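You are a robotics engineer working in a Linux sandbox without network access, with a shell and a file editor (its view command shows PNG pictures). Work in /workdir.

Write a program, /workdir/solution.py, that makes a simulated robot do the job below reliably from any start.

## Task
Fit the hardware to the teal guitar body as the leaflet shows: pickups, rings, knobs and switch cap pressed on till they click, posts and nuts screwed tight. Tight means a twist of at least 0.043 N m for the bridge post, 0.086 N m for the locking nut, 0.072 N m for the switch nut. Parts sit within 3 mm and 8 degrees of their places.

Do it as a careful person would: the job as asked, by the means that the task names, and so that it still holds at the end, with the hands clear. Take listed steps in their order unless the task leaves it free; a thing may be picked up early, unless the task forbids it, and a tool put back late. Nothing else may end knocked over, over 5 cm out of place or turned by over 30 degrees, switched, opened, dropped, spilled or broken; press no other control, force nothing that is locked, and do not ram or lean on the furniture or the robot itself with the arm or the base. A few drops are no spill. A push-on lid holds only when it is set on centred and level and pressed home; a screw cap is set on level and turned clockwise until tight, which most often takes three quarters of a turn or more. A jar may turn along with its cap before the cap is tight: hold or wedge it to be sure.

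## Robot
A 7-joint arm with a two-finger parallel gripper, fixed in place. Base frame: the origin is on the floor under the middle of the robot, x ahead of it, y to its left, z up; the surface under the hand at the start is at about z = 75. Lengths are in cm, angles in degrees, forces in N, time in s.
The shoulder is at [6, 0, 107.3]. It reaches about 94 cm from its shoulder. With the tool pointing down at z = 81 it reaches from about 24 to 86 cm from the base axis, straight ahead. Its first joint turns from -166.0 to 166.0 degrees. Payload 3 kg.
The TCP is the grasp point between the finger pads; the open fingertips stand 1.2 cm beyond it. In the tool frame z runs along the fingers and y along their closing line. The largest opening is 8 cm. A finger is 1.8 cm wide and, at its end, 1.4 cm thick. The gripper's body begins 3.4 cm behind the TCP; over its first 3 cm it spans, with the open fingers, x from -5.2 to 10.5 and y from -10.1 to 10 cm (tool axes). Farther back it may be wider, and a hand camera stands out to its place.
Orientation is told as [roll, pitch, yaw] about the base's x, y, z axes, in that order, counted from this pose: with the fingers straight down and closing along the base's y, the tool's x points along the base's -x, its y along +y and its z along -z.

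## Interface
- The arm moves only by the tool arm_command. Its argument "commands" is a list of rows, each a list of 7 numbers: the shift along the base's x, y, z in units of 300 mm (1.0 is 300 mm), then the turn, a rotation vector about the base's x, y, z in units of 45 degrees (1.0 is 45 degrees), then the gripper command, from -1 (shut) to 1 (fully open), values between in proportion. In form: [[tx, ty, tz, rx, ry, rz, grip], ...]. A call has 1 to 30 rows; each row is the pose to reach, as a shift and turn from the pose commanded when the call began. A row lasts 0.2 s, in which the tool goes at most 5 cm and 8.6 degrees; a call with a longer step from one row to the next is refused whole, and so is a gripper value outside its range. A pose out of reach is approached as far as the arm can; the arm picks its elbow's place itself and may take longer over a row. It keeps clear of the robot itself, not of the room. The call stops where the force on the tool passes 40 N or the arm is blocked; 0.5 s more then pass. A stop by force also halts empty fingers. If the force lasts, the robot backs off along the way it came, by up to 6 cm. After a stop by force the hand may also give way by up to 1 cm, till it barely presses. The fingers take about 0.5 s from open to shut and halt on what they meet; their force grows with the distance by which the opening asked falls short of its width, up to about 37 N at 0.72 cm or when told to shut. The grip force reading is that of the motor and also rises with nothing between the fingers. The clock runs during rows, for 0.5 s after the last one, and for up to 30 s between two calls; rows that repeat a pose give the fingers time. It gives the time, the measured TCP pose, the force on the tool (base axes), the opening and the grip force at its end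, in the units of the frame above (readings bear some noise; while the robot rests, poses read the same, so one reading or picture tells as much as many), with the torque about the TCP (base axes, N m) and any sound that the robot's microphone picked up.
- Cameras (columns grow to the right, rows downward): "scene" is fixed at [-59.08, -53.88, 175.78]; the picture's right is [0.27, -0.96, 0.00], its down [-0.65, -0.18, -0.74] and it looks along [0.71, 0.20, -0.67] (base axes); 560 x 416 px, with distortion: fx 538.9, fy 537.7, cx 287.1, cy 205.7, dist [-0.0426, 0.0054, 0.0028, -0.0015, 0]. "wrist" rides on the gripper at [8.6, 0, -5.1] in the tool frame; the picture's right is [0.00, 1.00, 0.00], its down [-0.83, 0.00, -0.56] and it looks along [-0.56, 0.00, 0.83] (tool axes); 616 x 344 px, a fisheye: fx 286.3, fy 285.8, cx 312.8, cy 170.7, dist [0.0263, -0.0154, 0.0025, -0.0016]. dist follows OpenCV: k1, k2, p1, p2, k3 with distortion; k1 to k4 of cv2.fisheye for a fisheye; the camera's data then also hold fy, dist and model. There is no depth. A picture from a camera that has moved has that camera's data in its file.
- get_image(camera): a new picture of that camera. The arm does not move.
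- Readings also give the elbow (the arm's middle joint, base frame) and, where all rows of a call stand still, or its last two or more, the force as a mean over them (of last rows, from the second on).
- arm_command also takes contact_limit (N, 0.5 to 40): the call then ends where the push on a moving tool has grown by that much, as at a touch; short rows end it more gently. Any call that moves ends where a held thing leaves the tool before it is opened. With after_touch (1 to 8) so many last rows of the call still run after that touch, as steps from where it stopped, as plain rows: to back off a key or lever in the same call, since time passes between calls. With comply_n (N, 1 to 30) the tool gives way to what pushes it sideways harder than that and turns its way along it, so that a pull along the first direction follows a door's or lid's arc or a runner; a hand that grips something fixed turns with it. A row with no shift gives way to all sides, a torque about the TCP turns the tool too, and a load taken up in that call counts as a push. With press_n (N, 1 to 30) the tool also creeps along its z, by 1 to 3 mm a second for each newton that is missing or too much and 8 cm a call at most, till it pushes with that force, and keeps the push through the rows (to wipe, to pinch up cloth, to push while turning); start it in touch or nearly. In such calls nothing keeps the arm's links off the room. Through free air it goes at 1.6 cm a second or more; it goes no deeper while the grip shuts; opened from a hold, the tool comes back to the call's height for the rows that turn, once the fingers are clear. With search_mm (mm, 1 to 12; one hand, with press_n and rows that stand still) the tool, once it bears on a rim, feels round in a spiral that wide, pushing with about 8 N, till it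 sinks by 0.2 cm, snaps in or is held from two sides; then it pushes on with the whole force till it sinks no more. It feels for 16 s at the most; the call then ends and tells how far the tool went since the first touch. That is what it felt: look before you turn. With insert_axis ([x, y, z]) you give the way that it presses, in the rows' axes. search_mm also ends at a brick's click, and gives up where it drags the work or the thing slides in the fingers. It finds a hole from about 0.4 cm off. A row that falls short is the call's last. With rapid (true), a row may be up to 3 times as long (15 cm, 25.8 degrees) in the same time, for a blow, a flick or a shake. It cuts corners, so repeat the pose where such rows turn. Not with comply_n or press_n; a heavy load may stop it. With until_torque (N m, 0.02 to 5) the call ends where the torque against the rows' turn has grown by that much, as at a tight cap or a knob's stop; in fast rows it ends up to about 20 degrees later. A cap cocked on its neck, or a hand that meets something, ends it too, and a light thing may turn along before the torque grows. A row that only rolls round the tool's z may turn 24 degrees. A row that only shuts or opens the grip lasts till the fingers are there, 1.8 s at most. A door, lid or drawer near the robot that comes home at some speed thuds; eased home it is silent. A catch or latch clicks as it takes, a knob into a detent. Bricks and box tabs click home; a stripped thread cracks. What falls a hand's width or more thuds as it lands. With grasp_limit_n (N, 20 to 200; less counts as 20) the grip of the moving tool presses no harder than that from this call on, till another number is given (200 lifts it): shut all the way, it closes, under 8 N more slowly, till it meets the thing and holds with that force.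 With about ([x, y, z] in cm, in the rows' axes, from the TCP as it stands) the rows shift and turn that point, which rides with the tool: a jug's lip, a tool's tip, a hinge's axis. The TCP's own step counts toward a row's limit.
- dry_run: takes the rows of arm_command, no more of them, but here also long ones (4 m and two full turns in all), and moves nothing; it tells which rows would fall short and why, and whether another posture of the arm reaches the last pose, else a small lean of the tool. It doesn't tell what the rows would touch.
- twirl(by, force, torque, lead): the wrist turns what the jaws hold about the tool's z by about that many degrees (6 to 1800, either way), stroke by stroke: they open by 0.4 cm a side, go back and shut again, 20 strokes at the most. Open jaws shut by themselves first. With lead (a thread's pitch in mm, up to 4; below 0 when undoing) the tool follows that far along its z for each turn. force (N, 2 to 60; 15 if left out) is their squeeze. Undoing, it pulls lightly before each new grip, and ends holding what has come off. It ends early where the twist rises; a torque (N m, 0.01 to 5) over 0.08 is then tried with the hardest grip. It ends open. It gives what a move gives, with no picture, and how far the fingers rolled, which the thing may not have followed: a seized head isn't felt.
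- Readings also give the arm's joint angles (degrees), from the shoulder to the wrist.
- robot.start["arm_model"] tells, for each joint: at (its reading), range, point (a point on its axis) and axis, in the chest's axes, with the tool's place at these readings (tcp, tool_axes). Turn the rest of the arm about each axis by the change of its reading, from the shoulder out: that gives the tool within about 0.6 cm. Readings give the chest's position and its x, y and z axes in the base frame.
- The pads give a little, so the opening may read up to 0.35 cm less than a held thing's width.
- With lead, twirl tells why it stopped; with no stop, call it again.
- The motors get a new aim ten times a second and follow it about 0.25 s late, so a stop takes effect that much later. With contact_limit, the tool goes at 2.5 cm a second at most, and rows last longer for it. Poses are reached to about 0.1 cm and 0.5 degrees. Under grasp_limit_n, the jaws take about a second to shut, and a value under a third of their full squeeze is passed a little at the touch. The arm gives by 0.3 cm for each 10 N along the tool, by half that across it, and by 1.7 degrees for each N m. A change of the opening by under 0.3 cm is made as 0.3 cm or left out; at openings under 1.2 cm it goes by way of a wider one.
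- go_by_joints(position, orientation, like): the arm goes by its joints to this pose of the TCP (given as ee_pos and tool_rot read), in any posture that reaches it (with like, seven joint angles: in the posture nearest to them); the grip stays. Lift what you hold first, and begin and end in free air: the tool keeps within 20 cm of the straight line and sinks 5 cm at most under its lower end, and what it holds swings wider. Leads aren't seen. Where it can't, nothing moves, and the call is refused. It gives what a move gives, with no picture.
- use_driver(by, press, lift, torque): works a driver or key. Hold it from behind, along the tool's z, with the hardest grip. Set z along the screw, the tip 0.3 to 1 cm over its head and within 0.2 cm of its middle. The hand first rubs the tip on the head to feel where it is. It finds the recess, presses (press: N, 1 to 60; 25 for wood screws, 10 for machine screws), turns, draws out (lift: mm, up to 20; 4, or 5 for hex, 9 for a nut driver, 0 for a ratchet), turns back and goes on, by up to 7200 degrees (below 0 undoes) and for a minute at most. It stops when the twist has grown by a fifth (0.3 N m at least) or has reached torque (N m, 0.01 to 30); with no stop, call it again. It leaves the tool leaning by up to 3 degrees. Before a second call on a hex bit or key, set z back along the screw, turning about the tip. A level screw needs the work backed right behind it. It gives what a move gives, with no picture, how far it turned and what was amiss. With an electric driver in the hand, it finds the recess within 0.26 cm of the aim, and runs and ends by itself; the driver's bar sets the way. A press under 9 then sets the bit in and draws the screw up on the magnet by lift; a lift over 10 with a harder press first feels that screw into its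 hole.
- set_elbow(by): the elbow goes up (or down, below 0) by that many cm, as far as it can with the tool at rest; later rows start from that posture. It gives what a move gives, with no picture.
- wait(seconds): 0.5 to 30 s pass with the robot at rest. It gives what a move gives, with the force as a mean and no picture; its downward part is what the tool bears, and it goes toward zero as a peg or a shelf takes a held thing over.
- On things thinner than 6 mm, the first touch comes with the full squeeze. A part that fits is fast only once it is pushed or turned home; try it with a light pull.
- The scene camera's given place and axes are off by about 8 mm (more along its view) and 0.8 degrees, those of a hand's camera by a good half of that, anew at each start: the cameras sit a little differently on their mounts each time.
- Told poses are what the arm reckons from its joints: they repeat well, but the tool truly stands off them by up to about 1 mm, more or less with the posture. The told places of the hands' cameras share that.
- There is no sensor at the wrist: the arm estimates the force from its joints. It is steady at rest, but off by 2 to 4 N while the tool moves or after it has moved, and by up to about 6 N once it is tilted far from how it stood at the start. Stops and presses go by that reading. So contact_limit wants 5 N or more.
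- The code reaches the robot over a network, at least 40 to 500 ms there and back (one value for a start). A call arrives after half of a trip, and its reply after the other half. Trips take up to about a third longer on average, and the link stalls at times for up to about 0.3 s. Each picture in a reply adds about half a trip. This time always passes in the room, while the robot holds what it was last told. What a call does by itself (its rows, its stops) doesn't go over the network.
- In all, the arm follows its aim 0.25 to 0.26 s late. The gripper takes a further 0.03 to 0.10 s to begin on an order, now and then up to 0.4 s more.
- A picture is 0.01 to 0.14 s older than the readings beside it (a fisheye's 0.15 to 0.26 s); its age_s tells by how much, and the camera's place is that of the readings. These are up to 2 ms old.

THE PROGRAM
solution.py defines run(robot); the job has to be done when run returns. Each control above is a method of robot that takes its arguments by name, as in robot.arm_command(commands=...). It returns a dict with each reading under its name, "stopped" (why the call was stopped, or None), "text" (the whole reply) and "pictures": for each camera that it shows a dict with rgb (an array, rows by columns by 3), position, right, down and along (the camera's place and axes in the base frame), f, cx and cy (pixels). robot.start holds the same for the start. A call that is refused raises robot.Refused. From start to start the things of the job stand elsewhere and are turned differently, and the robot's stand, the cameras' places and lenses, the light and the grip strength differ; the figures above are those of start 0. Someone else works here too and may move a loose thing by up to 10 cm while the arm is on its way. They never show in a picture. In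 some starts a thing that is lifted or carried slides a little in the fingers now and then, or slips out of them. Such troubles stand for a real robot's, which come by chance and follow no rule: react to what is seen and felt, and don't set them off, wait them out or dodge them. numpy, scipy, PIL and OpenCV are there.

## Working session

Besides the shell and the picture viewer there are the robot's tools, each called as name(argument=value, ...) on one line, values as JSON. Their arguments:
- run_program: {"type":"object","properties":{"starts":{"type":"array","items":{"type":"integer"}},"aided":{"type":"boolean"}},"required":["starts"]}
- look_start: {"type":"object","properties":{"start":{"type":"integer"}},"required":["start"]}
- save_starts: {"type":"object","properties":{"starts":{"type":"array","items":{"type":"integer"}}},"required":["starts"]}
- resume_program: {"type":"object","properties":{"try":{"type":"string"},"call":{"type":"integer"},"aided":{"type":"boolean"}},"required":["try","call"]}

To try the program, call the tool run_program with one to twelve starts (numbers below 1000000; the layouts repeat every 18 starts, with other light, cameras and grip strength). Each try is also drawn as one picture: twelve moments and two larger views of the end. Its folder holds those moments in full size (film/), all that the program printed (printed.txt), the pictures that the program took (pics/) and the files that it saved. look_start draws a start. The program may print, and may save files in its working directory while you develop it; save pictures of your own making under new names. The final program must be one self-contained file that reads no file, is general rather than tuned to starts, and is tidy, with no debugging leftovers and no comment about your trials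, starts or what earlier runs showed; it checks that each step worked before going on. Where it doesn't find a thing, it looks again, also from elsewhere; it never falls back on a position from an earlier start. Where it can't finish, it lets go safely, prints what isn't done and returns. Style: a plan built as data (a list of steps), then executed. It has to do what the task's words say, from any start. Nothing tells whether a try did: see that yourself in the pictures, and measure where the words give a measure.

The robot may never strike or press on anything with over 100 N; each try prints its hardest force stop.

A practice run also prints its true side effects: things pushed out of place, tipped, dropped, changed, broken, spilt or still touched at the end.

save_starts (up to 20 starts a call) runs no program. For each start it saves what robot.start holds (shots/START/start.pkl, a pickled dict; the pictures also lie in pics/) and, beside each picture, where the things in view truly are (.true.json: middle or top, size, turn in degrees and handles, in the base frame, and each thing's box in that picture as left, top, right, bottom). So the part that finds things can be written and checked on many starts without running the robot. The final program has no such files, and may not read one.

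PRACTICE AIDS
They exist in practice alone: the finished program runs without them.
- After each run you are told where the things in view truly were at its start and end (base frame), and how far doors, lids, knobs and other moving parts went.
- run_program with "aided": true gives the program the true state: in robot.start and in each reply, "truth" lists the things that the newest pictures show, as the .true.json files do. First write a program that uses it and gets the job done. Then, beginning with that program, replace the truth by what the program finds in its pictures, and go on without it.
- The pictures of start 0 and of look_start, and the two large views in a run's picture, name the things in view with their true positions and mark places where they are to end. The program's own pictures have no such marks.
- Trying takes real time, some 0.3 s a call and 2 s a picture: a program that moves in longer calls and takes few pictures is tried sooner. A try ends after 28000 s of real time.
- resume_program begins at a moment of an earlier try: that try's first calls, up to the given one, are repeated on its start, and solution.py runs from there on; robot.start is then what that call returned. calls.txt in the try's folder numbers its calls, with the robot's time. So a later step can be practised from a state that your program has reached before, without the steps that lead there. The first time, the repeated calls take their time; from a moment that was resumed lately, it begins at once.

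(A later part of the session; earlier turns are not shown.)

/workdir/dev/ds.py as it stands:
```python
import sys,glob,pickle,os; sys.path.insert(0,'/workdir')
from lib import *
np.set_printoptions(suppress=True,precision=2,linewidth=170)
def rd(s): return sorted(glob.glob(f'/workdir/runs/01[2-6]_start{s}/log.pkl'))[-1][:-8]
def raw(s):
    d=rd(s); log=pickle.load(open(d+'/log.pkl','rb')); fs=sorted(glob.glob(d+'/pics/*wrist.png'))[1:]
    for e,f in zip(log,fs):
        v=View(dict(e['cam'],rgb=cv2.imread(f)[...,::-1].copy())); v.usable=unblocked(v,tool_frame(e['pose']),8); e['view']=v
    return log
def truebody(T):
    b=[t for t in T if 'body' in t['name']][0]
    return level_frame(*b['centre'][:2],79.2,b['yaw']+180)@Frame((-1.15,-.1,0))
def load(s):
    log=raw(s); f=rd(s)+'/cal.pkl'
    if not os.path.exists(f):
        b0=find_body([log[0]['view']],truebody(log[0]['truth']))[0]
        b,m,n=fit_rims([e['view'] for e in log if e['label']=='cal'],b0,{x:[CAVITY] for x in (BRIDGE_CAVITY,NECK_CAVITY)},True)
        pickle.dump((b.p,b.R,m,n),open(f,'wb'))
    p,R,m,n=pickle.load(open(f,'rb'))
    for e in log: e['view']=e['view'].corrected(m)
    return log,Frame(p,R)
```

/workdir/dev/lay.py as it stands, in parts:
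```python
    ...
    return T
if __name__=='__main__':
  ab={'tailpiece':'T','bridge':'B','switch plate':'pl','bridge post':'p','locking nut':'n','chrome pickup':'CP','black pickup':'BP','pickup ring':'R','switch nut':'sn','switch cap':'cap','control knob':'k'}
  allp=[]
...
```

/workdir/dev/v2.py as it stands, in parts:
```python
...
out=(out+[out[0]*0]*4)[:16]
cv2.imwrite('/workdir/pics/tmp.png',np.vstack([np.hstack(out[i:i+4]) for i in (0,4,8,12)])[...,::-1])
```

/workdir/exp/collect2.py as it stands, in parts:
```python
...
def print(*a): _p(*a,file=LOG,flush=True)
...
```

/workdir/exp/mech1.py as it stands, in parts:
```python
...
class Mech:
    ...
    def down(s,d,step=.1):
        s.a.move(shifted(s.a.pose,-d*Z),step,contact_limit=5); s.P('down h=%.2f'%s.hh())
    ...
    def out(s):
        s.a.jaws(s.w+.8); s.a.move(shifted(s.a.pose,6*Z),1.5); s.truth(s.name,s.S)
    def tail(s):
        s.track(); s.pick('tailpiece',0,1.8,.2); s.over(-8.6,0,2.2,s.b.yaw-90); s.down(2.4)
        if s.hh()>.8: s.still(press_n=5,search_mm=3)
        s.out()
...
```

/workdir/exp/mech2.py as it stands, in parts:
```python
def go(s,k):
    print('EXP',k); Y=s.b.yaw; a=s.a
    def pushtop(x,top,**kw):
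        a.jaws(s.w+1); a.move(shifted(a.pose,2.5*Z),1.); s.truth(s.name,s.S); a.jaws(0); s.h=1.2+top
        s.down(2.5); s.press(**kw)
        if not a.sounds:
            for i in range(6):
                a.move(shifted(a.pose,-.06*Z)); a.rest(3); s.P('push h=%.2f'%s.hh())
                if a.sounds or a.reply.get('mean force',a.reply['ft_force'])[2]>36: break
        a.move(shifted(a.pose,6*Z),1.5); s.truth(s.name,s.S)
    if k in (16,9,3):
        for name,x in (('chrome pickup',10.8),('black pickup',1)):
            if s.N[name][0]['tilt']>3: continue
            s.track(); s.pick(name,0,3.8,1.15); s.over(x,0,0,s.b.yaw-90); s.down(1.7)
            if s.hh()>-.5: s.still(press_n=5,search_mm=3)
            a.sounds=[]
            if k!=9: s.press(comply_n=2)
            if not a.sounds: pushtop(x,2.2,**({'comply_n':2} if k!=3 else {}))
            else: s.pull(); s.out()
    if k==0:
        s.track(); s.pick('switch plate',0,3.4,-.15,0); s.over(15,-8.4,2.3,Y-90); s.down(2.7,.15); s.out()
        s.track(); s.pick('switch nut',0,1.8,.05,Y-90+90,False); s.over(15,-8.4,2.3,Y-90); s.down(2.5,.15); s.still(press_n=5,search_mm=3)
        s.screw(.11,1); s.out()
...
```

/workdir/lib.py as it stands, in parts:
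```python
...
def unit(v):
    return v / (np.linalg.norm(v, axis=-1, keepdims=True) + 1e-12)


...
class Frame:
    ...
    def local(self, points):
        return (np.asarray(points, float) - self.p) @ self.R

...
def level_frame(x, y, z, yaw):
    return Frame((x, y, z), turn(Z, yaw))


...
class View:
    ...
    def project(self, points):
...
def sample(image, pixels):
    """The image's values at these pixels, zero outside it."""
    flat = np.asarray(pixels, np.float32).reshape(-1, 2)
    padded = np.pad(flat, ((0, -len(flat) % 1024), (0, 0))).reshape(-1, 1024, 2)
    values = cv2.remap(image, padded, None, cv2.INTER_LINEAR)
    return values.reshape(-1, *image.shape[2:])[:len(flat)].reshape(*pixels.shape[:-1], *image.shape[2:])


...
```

```bash
cd /workdir
cat > dev/v3.py <<'E'
from ds import *
def crop(v,P,half,n=112):
    d=unit(P-v.frame.p); ex=unit(np.cross(d,Z)); ey=np.cross(d,ex); t=np.linspace(-half,half,n)
    im=sample(v.rgb,v.project(P+t[None,:,None]*ex+t[:,None,None]*ey)).astype('f4')
    return (255*np.clip(im/np.percentile(im,99.5),0,1)**.7).astype('u1')
if __name__=='__main__':
    name=sys.argv[1]; half=float(sys.argv[2]); out=[]
    for s in range(18):
        log,B=load(s)
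        for e in log:
            if e['label']==name:
                t=min([t for t in e['truth'] if t['name']==name] or [dict(centre=e['P'],tilt=-1)],key=lambda t:np.linalg.norm(t['centre']-e['P']))
                im=crop(e['view'],e['P'],half); cv2.putText(im,'%d:%d'%(s,t['tilt']),(2,10),0,.35,(255,255,0),1); out.append(im)
    c=15; out+=[out[0]*0]*(-len(out)%c)
    cv2.imwrite('/workdir/pics/tmp.png',np.vstack([np.hstack(out[i:i+c]) for i in range(0,len(out),c)])[...,::-1])
E
cd dev && time python3 v3.py "bridge post" 1.9 && cp ../pics/tmp.png ../pics/tmp2.png && python3 v3.py "locking nut" 1.7
```

```text
real	0m15.368s
user	0m14.114s
sys	0m0.817s
```

View /workdir/pics/tmp2.png

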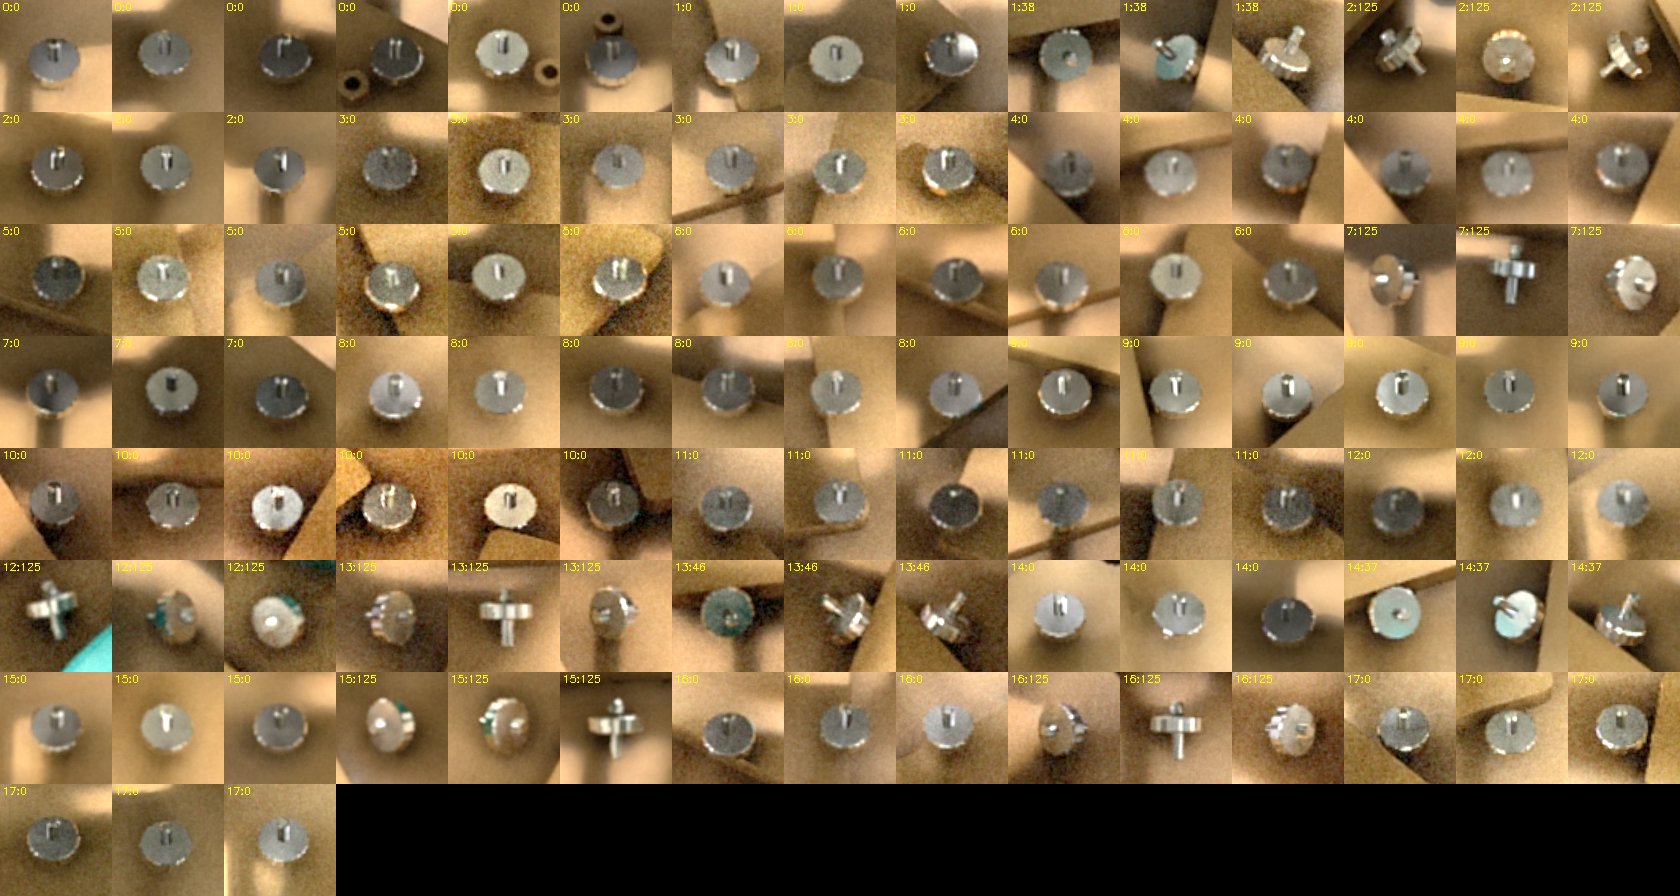

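View /workdir/pics/tmp.png

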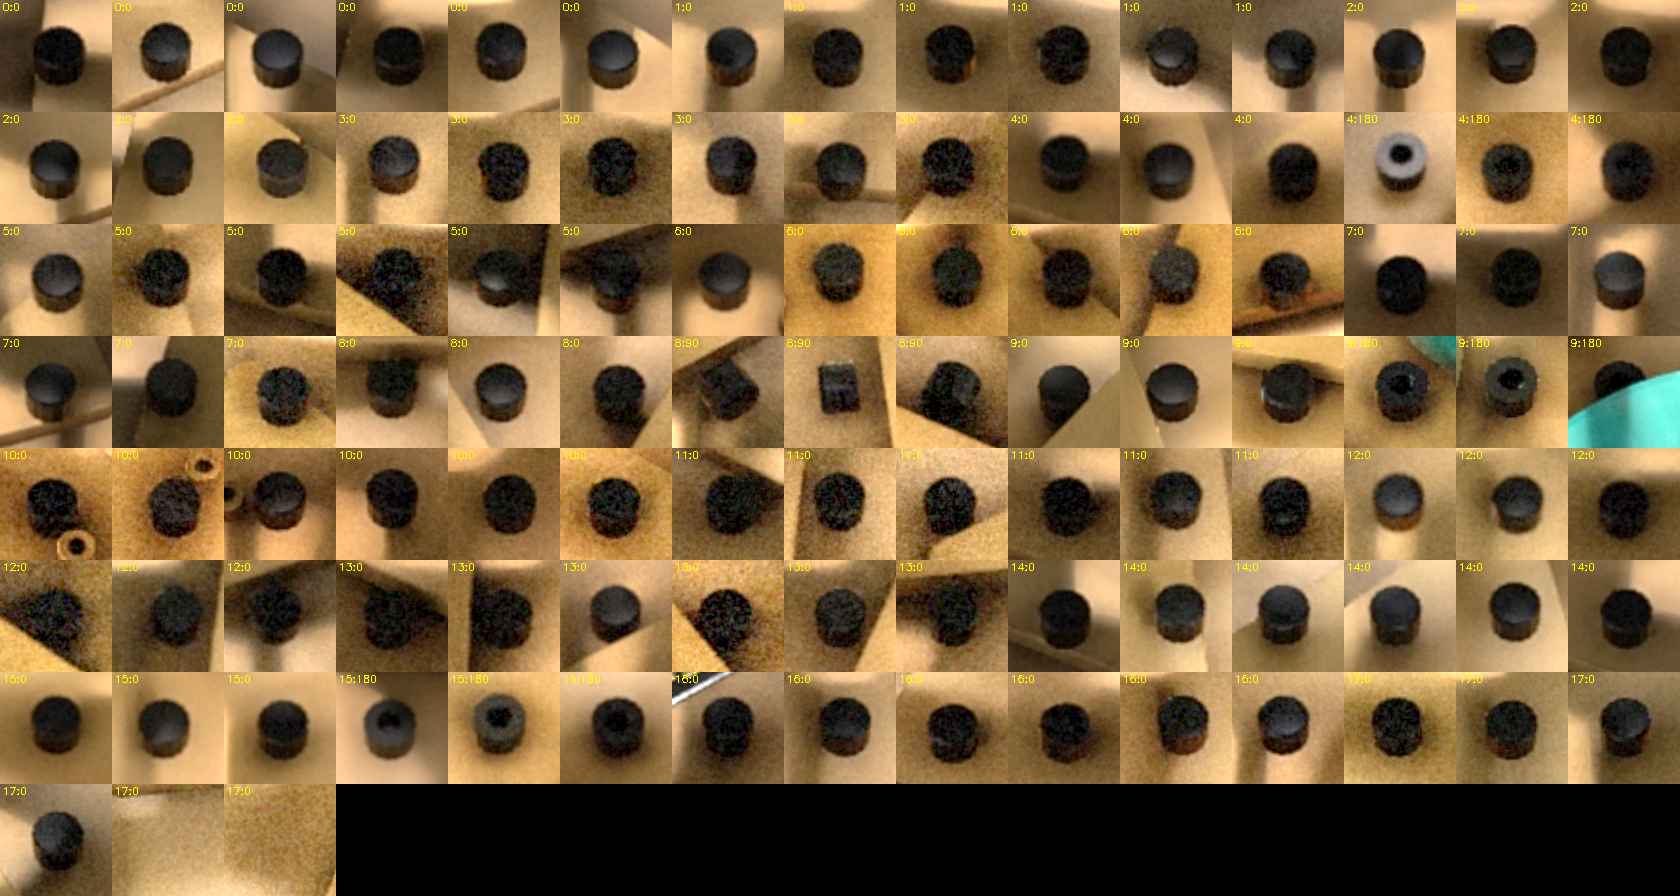

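```bash
cd /workdir/dev && cat > v4.py <<'E'
from v3 import *
out=[]
for name,half,n,ss in (('switch nut',1.7,112,range(18)),('switch cap',1.5,112,range(0,18,2)),('control knob',2.2,112,(2,4,9,17))):
    for s in ss:
        log,B=load(s)
        for e in log:
            if e['label']==name:
                t=min([t for t in e['truth'] if t['name']==name] or [dict(centre=e['P'],tilt=-1)],key=lambda t:np.linalg.norm(t['centre']-e['P']))
                im=crop(e['view'],e['P'],half); cv2.putText(im,'%d:%d'%(s,t['tilt']),(2,10),0,.35,(255,255,0),1); out.append(im)
c=15; out+=[out[0]*0]*(-len(out)%c)
cv2.imwrite('/workdir/pics/tmp.png',np.vstack([np.hstack(out[i:i+c]) for i in range(0,len(out),c)])[...,::-1])
out=[]
for name,half,n,ss in (('bridge',5.2,210,(0,3,11,13,10,14,5,6)),('tailpiece',5.8,210,(0,4,10,17)),('chrome pickup',5.2,210,(0,10,17,5))):
    for s in ss:
        log,B=load(s)
        for e in log:
            if e['label']==name:
                t=min([t for t in e['truth'] if t['name']==name] or [dict(centre=e['P'],tilt=-1)],key=lambda t:np.linalg.norm(t['centre']-e['P']))
                im=crop(e['view'],e['P'],half,n); cv2.putText(im,'%d:%d'%(s,t['tilt']),(2,10),0,.35,(255,255,0),1); out.append(im)
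c=9; out+=[out[0]*0]*(-len(out)%c)
cv2.imwrite('/workdir/pics/tmp2.png',np.vstack([np.hstack(out[i:i+c]) for i in range(0,len(out),c)])[...,::-1])
E
python3 v4.py
```

```text
(no output)
```

View /workdir/pics/tmp.png

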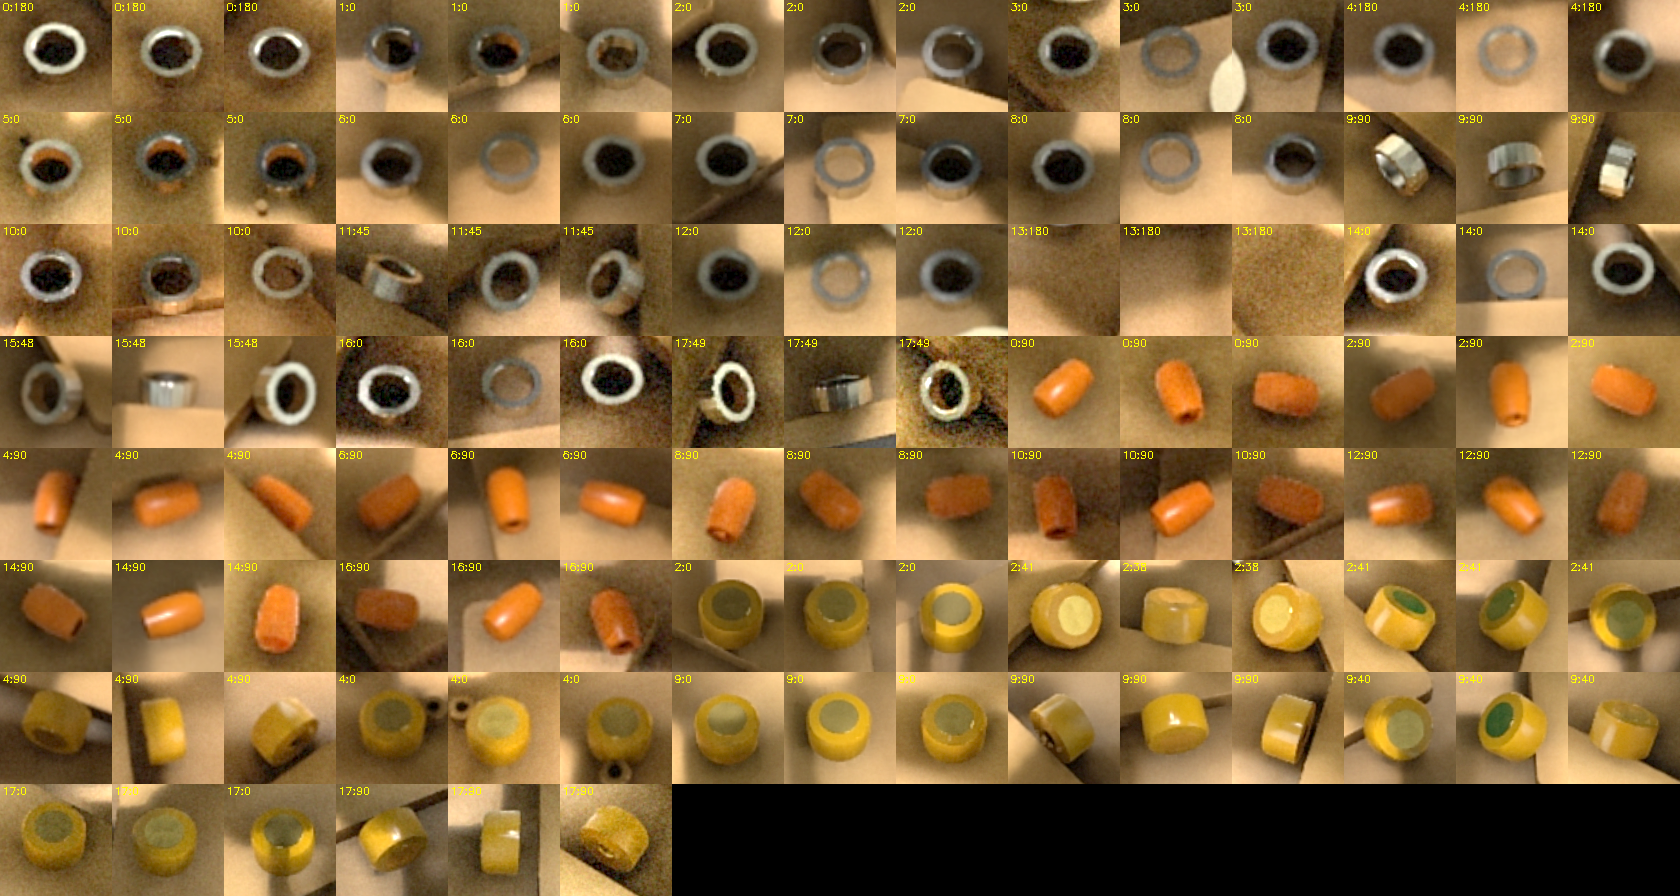

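View /workdir/pics/tmp2.png

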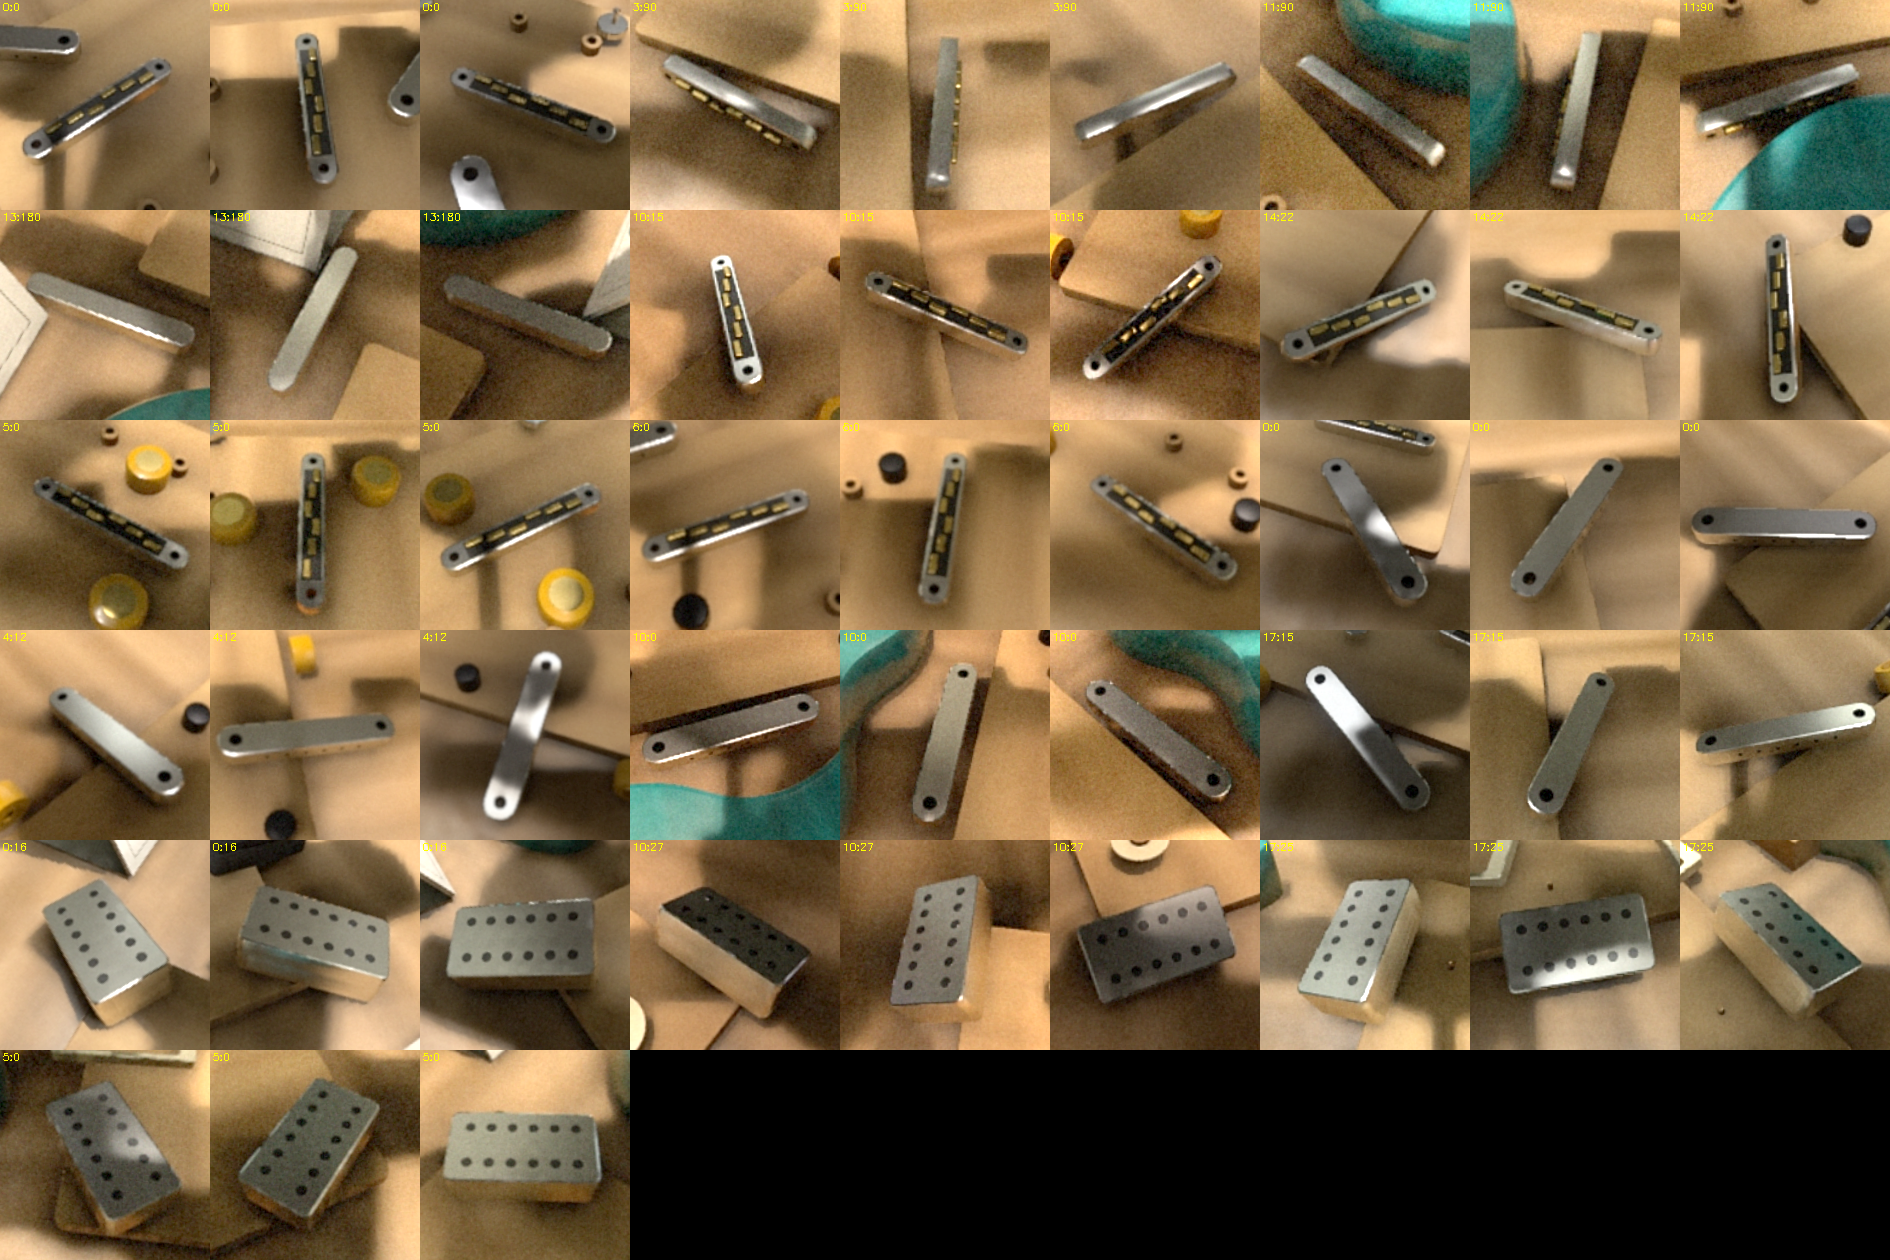

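```bash
cd /workdir/dev && cat > v5.py <<'E'
from ds import *
def feats(v):
    rgb=cv2.GaussianBlur(v.rgb.astype('f4'),(0,0),.8)
    r,g,b=np.moveaxis(rgb,-1,0)
    w=(r>1.12*g)&(r<1.8*g)&(b<.85*g)&(b>.3*g)&(g>25)&(v.usable>0)
    k=np.median((rgb/(g[...,None]+.1))[w],0)
    n=rgb/k; r,g,b=np.moveaxis(n,-1,0)
    I=(r+g)/2
    return (r-g)/(I+6),(b-I)/(I+6),I,k,np.median(I[w])
if __name__=='__main__':
    rows=[]
    for s,i in ((3,2),(10,8),(13,10),(5,0),(17,8),(4,2)):
        log,B=load(s); v=[e['view'] for e in log if e['label']=='survey'][i]
        red,blue,I,k,m=feats(v); print(s,k,m)
        f=lambda a,lo,hi: cv2.applyColorMap(np.clip((a-lo)/(hi-lo)*255,0,255).astype('u1'),cv2.COLORMAP_TURBO)
        rows.append(np.hstack([v.rgb[...,::-1],f(red,-.5,.5),f(blue,-1,1)])[:290])
    cv2.imwrite('/workdir/pics/tmp.png',np.vstack(rows))
E
python3 v5.py
```

```text
3 [1.36 1.   0.61] 69.80092
10 [1.48 1.   0.57] 68.017586
13 [1.39 1.   0.6 ] 83.710464
5 [1.36 1.   0.58] 80.85358
17 [1.29 1.   0.62] 92.43544
4 [1.38 1.   0.6 ] 79.46692
```

View /workdir/pics/tmp.png

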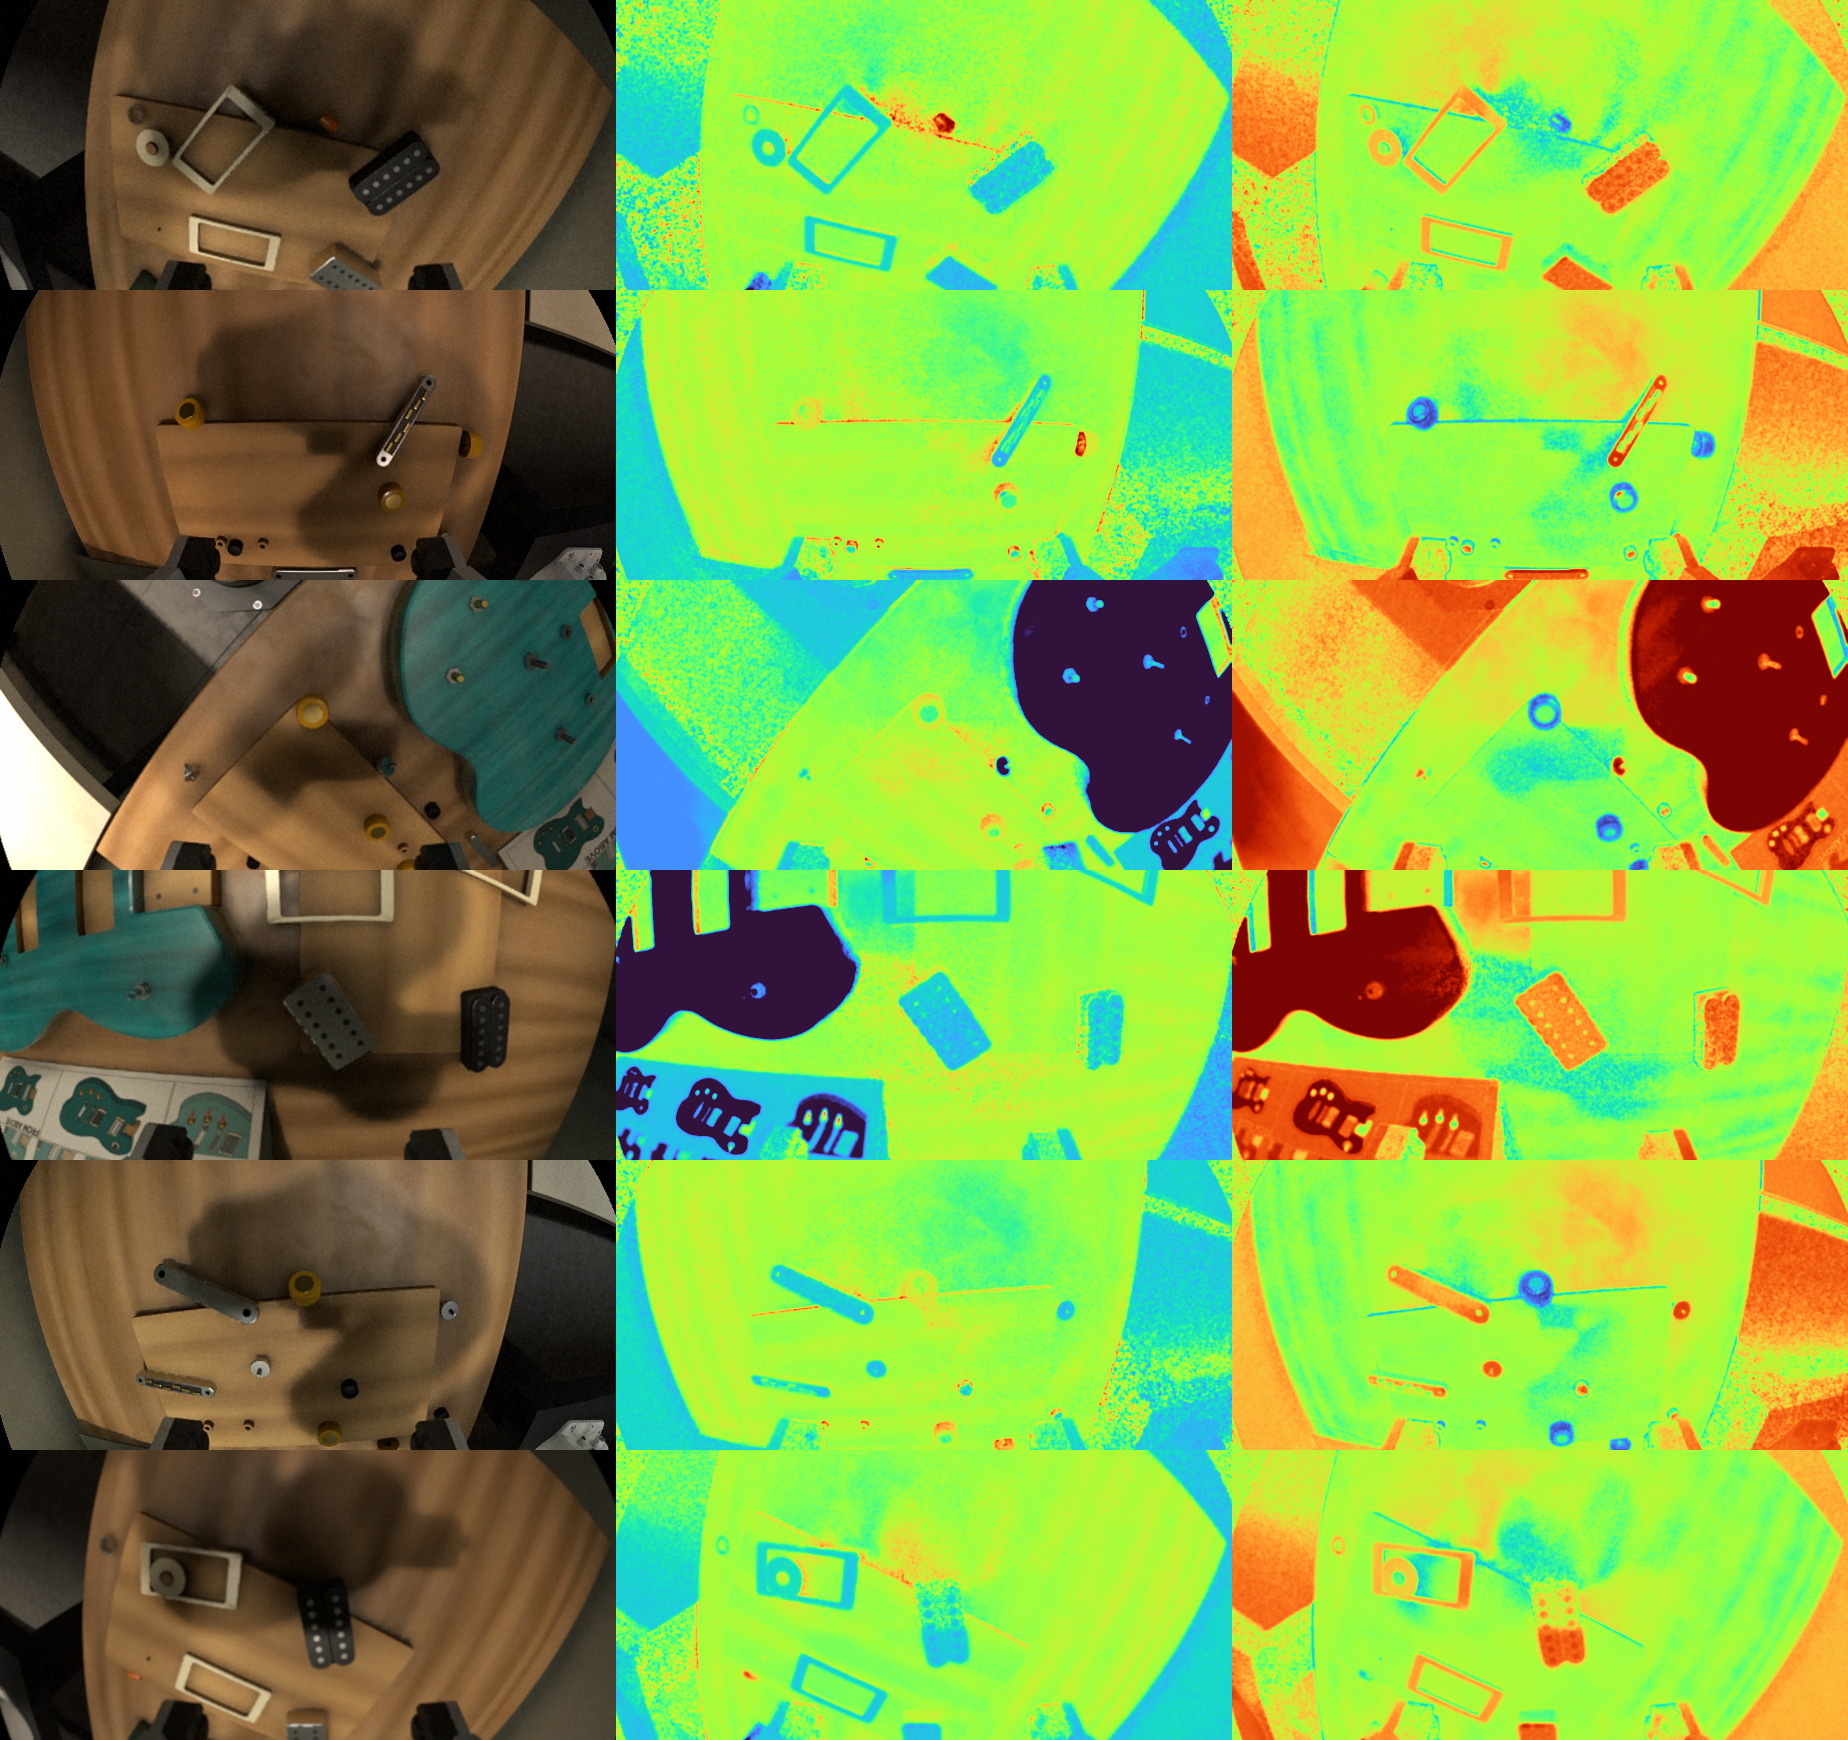

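```bash
cd /workdir
cat > dev/v6.py <<'E'
from ds import *
# rectified top views of flat parts for measuring decals
def top(v,F,w,l,z,s=60):
    xs=np.arange(-l,l,1/s); ys=np.arange(-w,w,1/s)
    im=sample(v.rgb,v.project(F(np.stack(np.broadcast_arrays(ys[:,None],xs[None],z),-1)))).astype('f4')
    return (255*np.clip(im/np.percentile(im,99.5),0,1)**.7).astype('u1')
rows=[]
for name,w,z,ss in (('bridge',1.2,.45,(0,2,6)),('tailpiece',1.4,.55,(0,)),('black pickup',2.4,1.1,(2,)),('chrome pickup',2.4,1.1,(2,)),('pickup ring',2.7,.35,(9,))):
  for s in ss:
    log,B=load(s); r=[]
    for e in log:
        if e['label']==name and len(r)<3:
            t=min([t for t in e['truth'] if t['name']==name],key=lambda t:np.linalg.norm(t['centre']-e['P']))
            im=top(e['view'],level_frame(*t['centre'],t['yaw']),w,5.25,z)
            for k in range(-5,6): im[:6,int((k+5.25)*60)]=(255,0,0)
            for k in range(-int(w),int(w)+1): im[int((k+w)*60),:6]=(255,0,0)
            r.append(im)
    rows.append(np.hstack(r))
cv2.imwrite('/workdir/pics/tmp.png',np.vstack(rows)[...,::-1])
E
cd dev; python3 v6.py
```

```text
(no output)
```

View /workdir/pics/tmp.png

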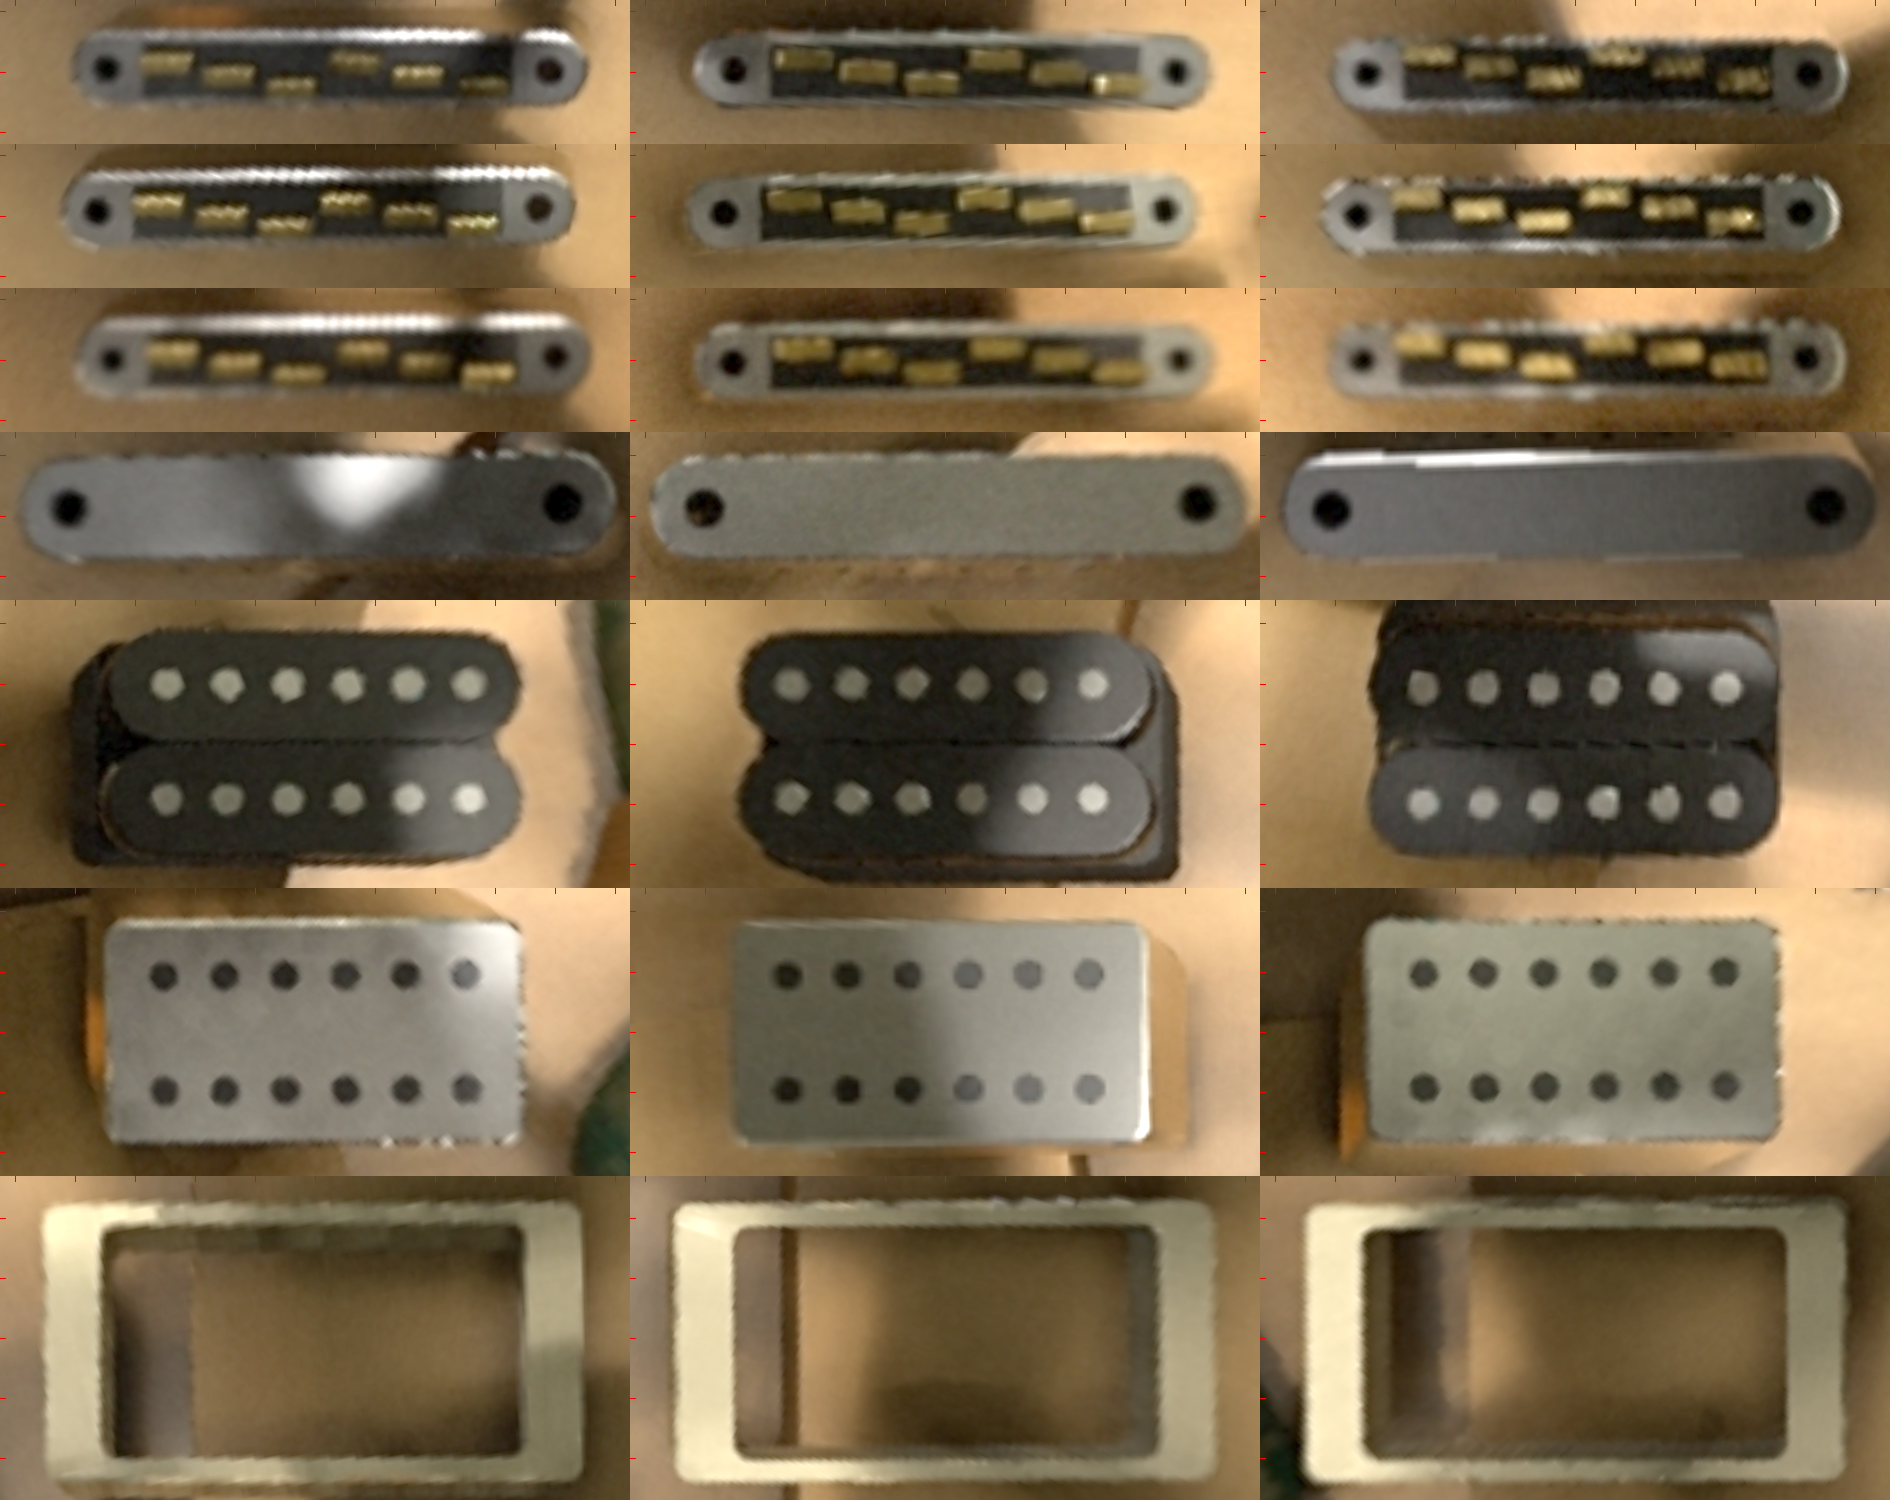

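```bash
cd /workdir/dev && grep -ho '"name": "[a-z]* rack"[^}]*}' ../shots/*/pics/*.true.json | cut -c1-140 | awk -F'"size"' '{print substr($1,1,26),substr($2,1,22)}' | sort | uniq -c; cat > v7.py <<'E'
from ds import *
rows=[]
for s in (4,0,12,10):
    log,B=load(s); vs=[e['view'] for e in log if e['label'] in('survey','top')]
    xs=np.arange(-60,60,1/8); ys=np.arange(30,-30,-1/8)
    P=B(np.stack(np.broadcast_arrays(xs[None],ys[:,None],-3.1),-1))
    acc=0;W=0
    for v in vs:
        px=v.project(P); d=np.linalg.norm(P-v.frame.p,axis=-1); w=sample(v.usable,px)*(20/d)**10*(v.frame.local(P)[...,2]>0)
        acc=acc+sample(v.rgb,px)*w[...,None]; W=W+w
    im=(255*np.clip(acc/(W[...,None]+1e-9)/170,0,1)**.7).astype('u1')
    for k in range(0,120,10): im[:8,k*8]=(255,0,0)
    for k in range(0,60,10): im[k*8,:8]=(255,0,0)
    rows.append(im)
cv2.imwrite('/workdir/pics/tmp.png',np.vstack([np.hstack(rows[:2]),np.hstack(rows[2:])])[...,::-1])
E
python3 v7.py
```

```text
(no output)
```

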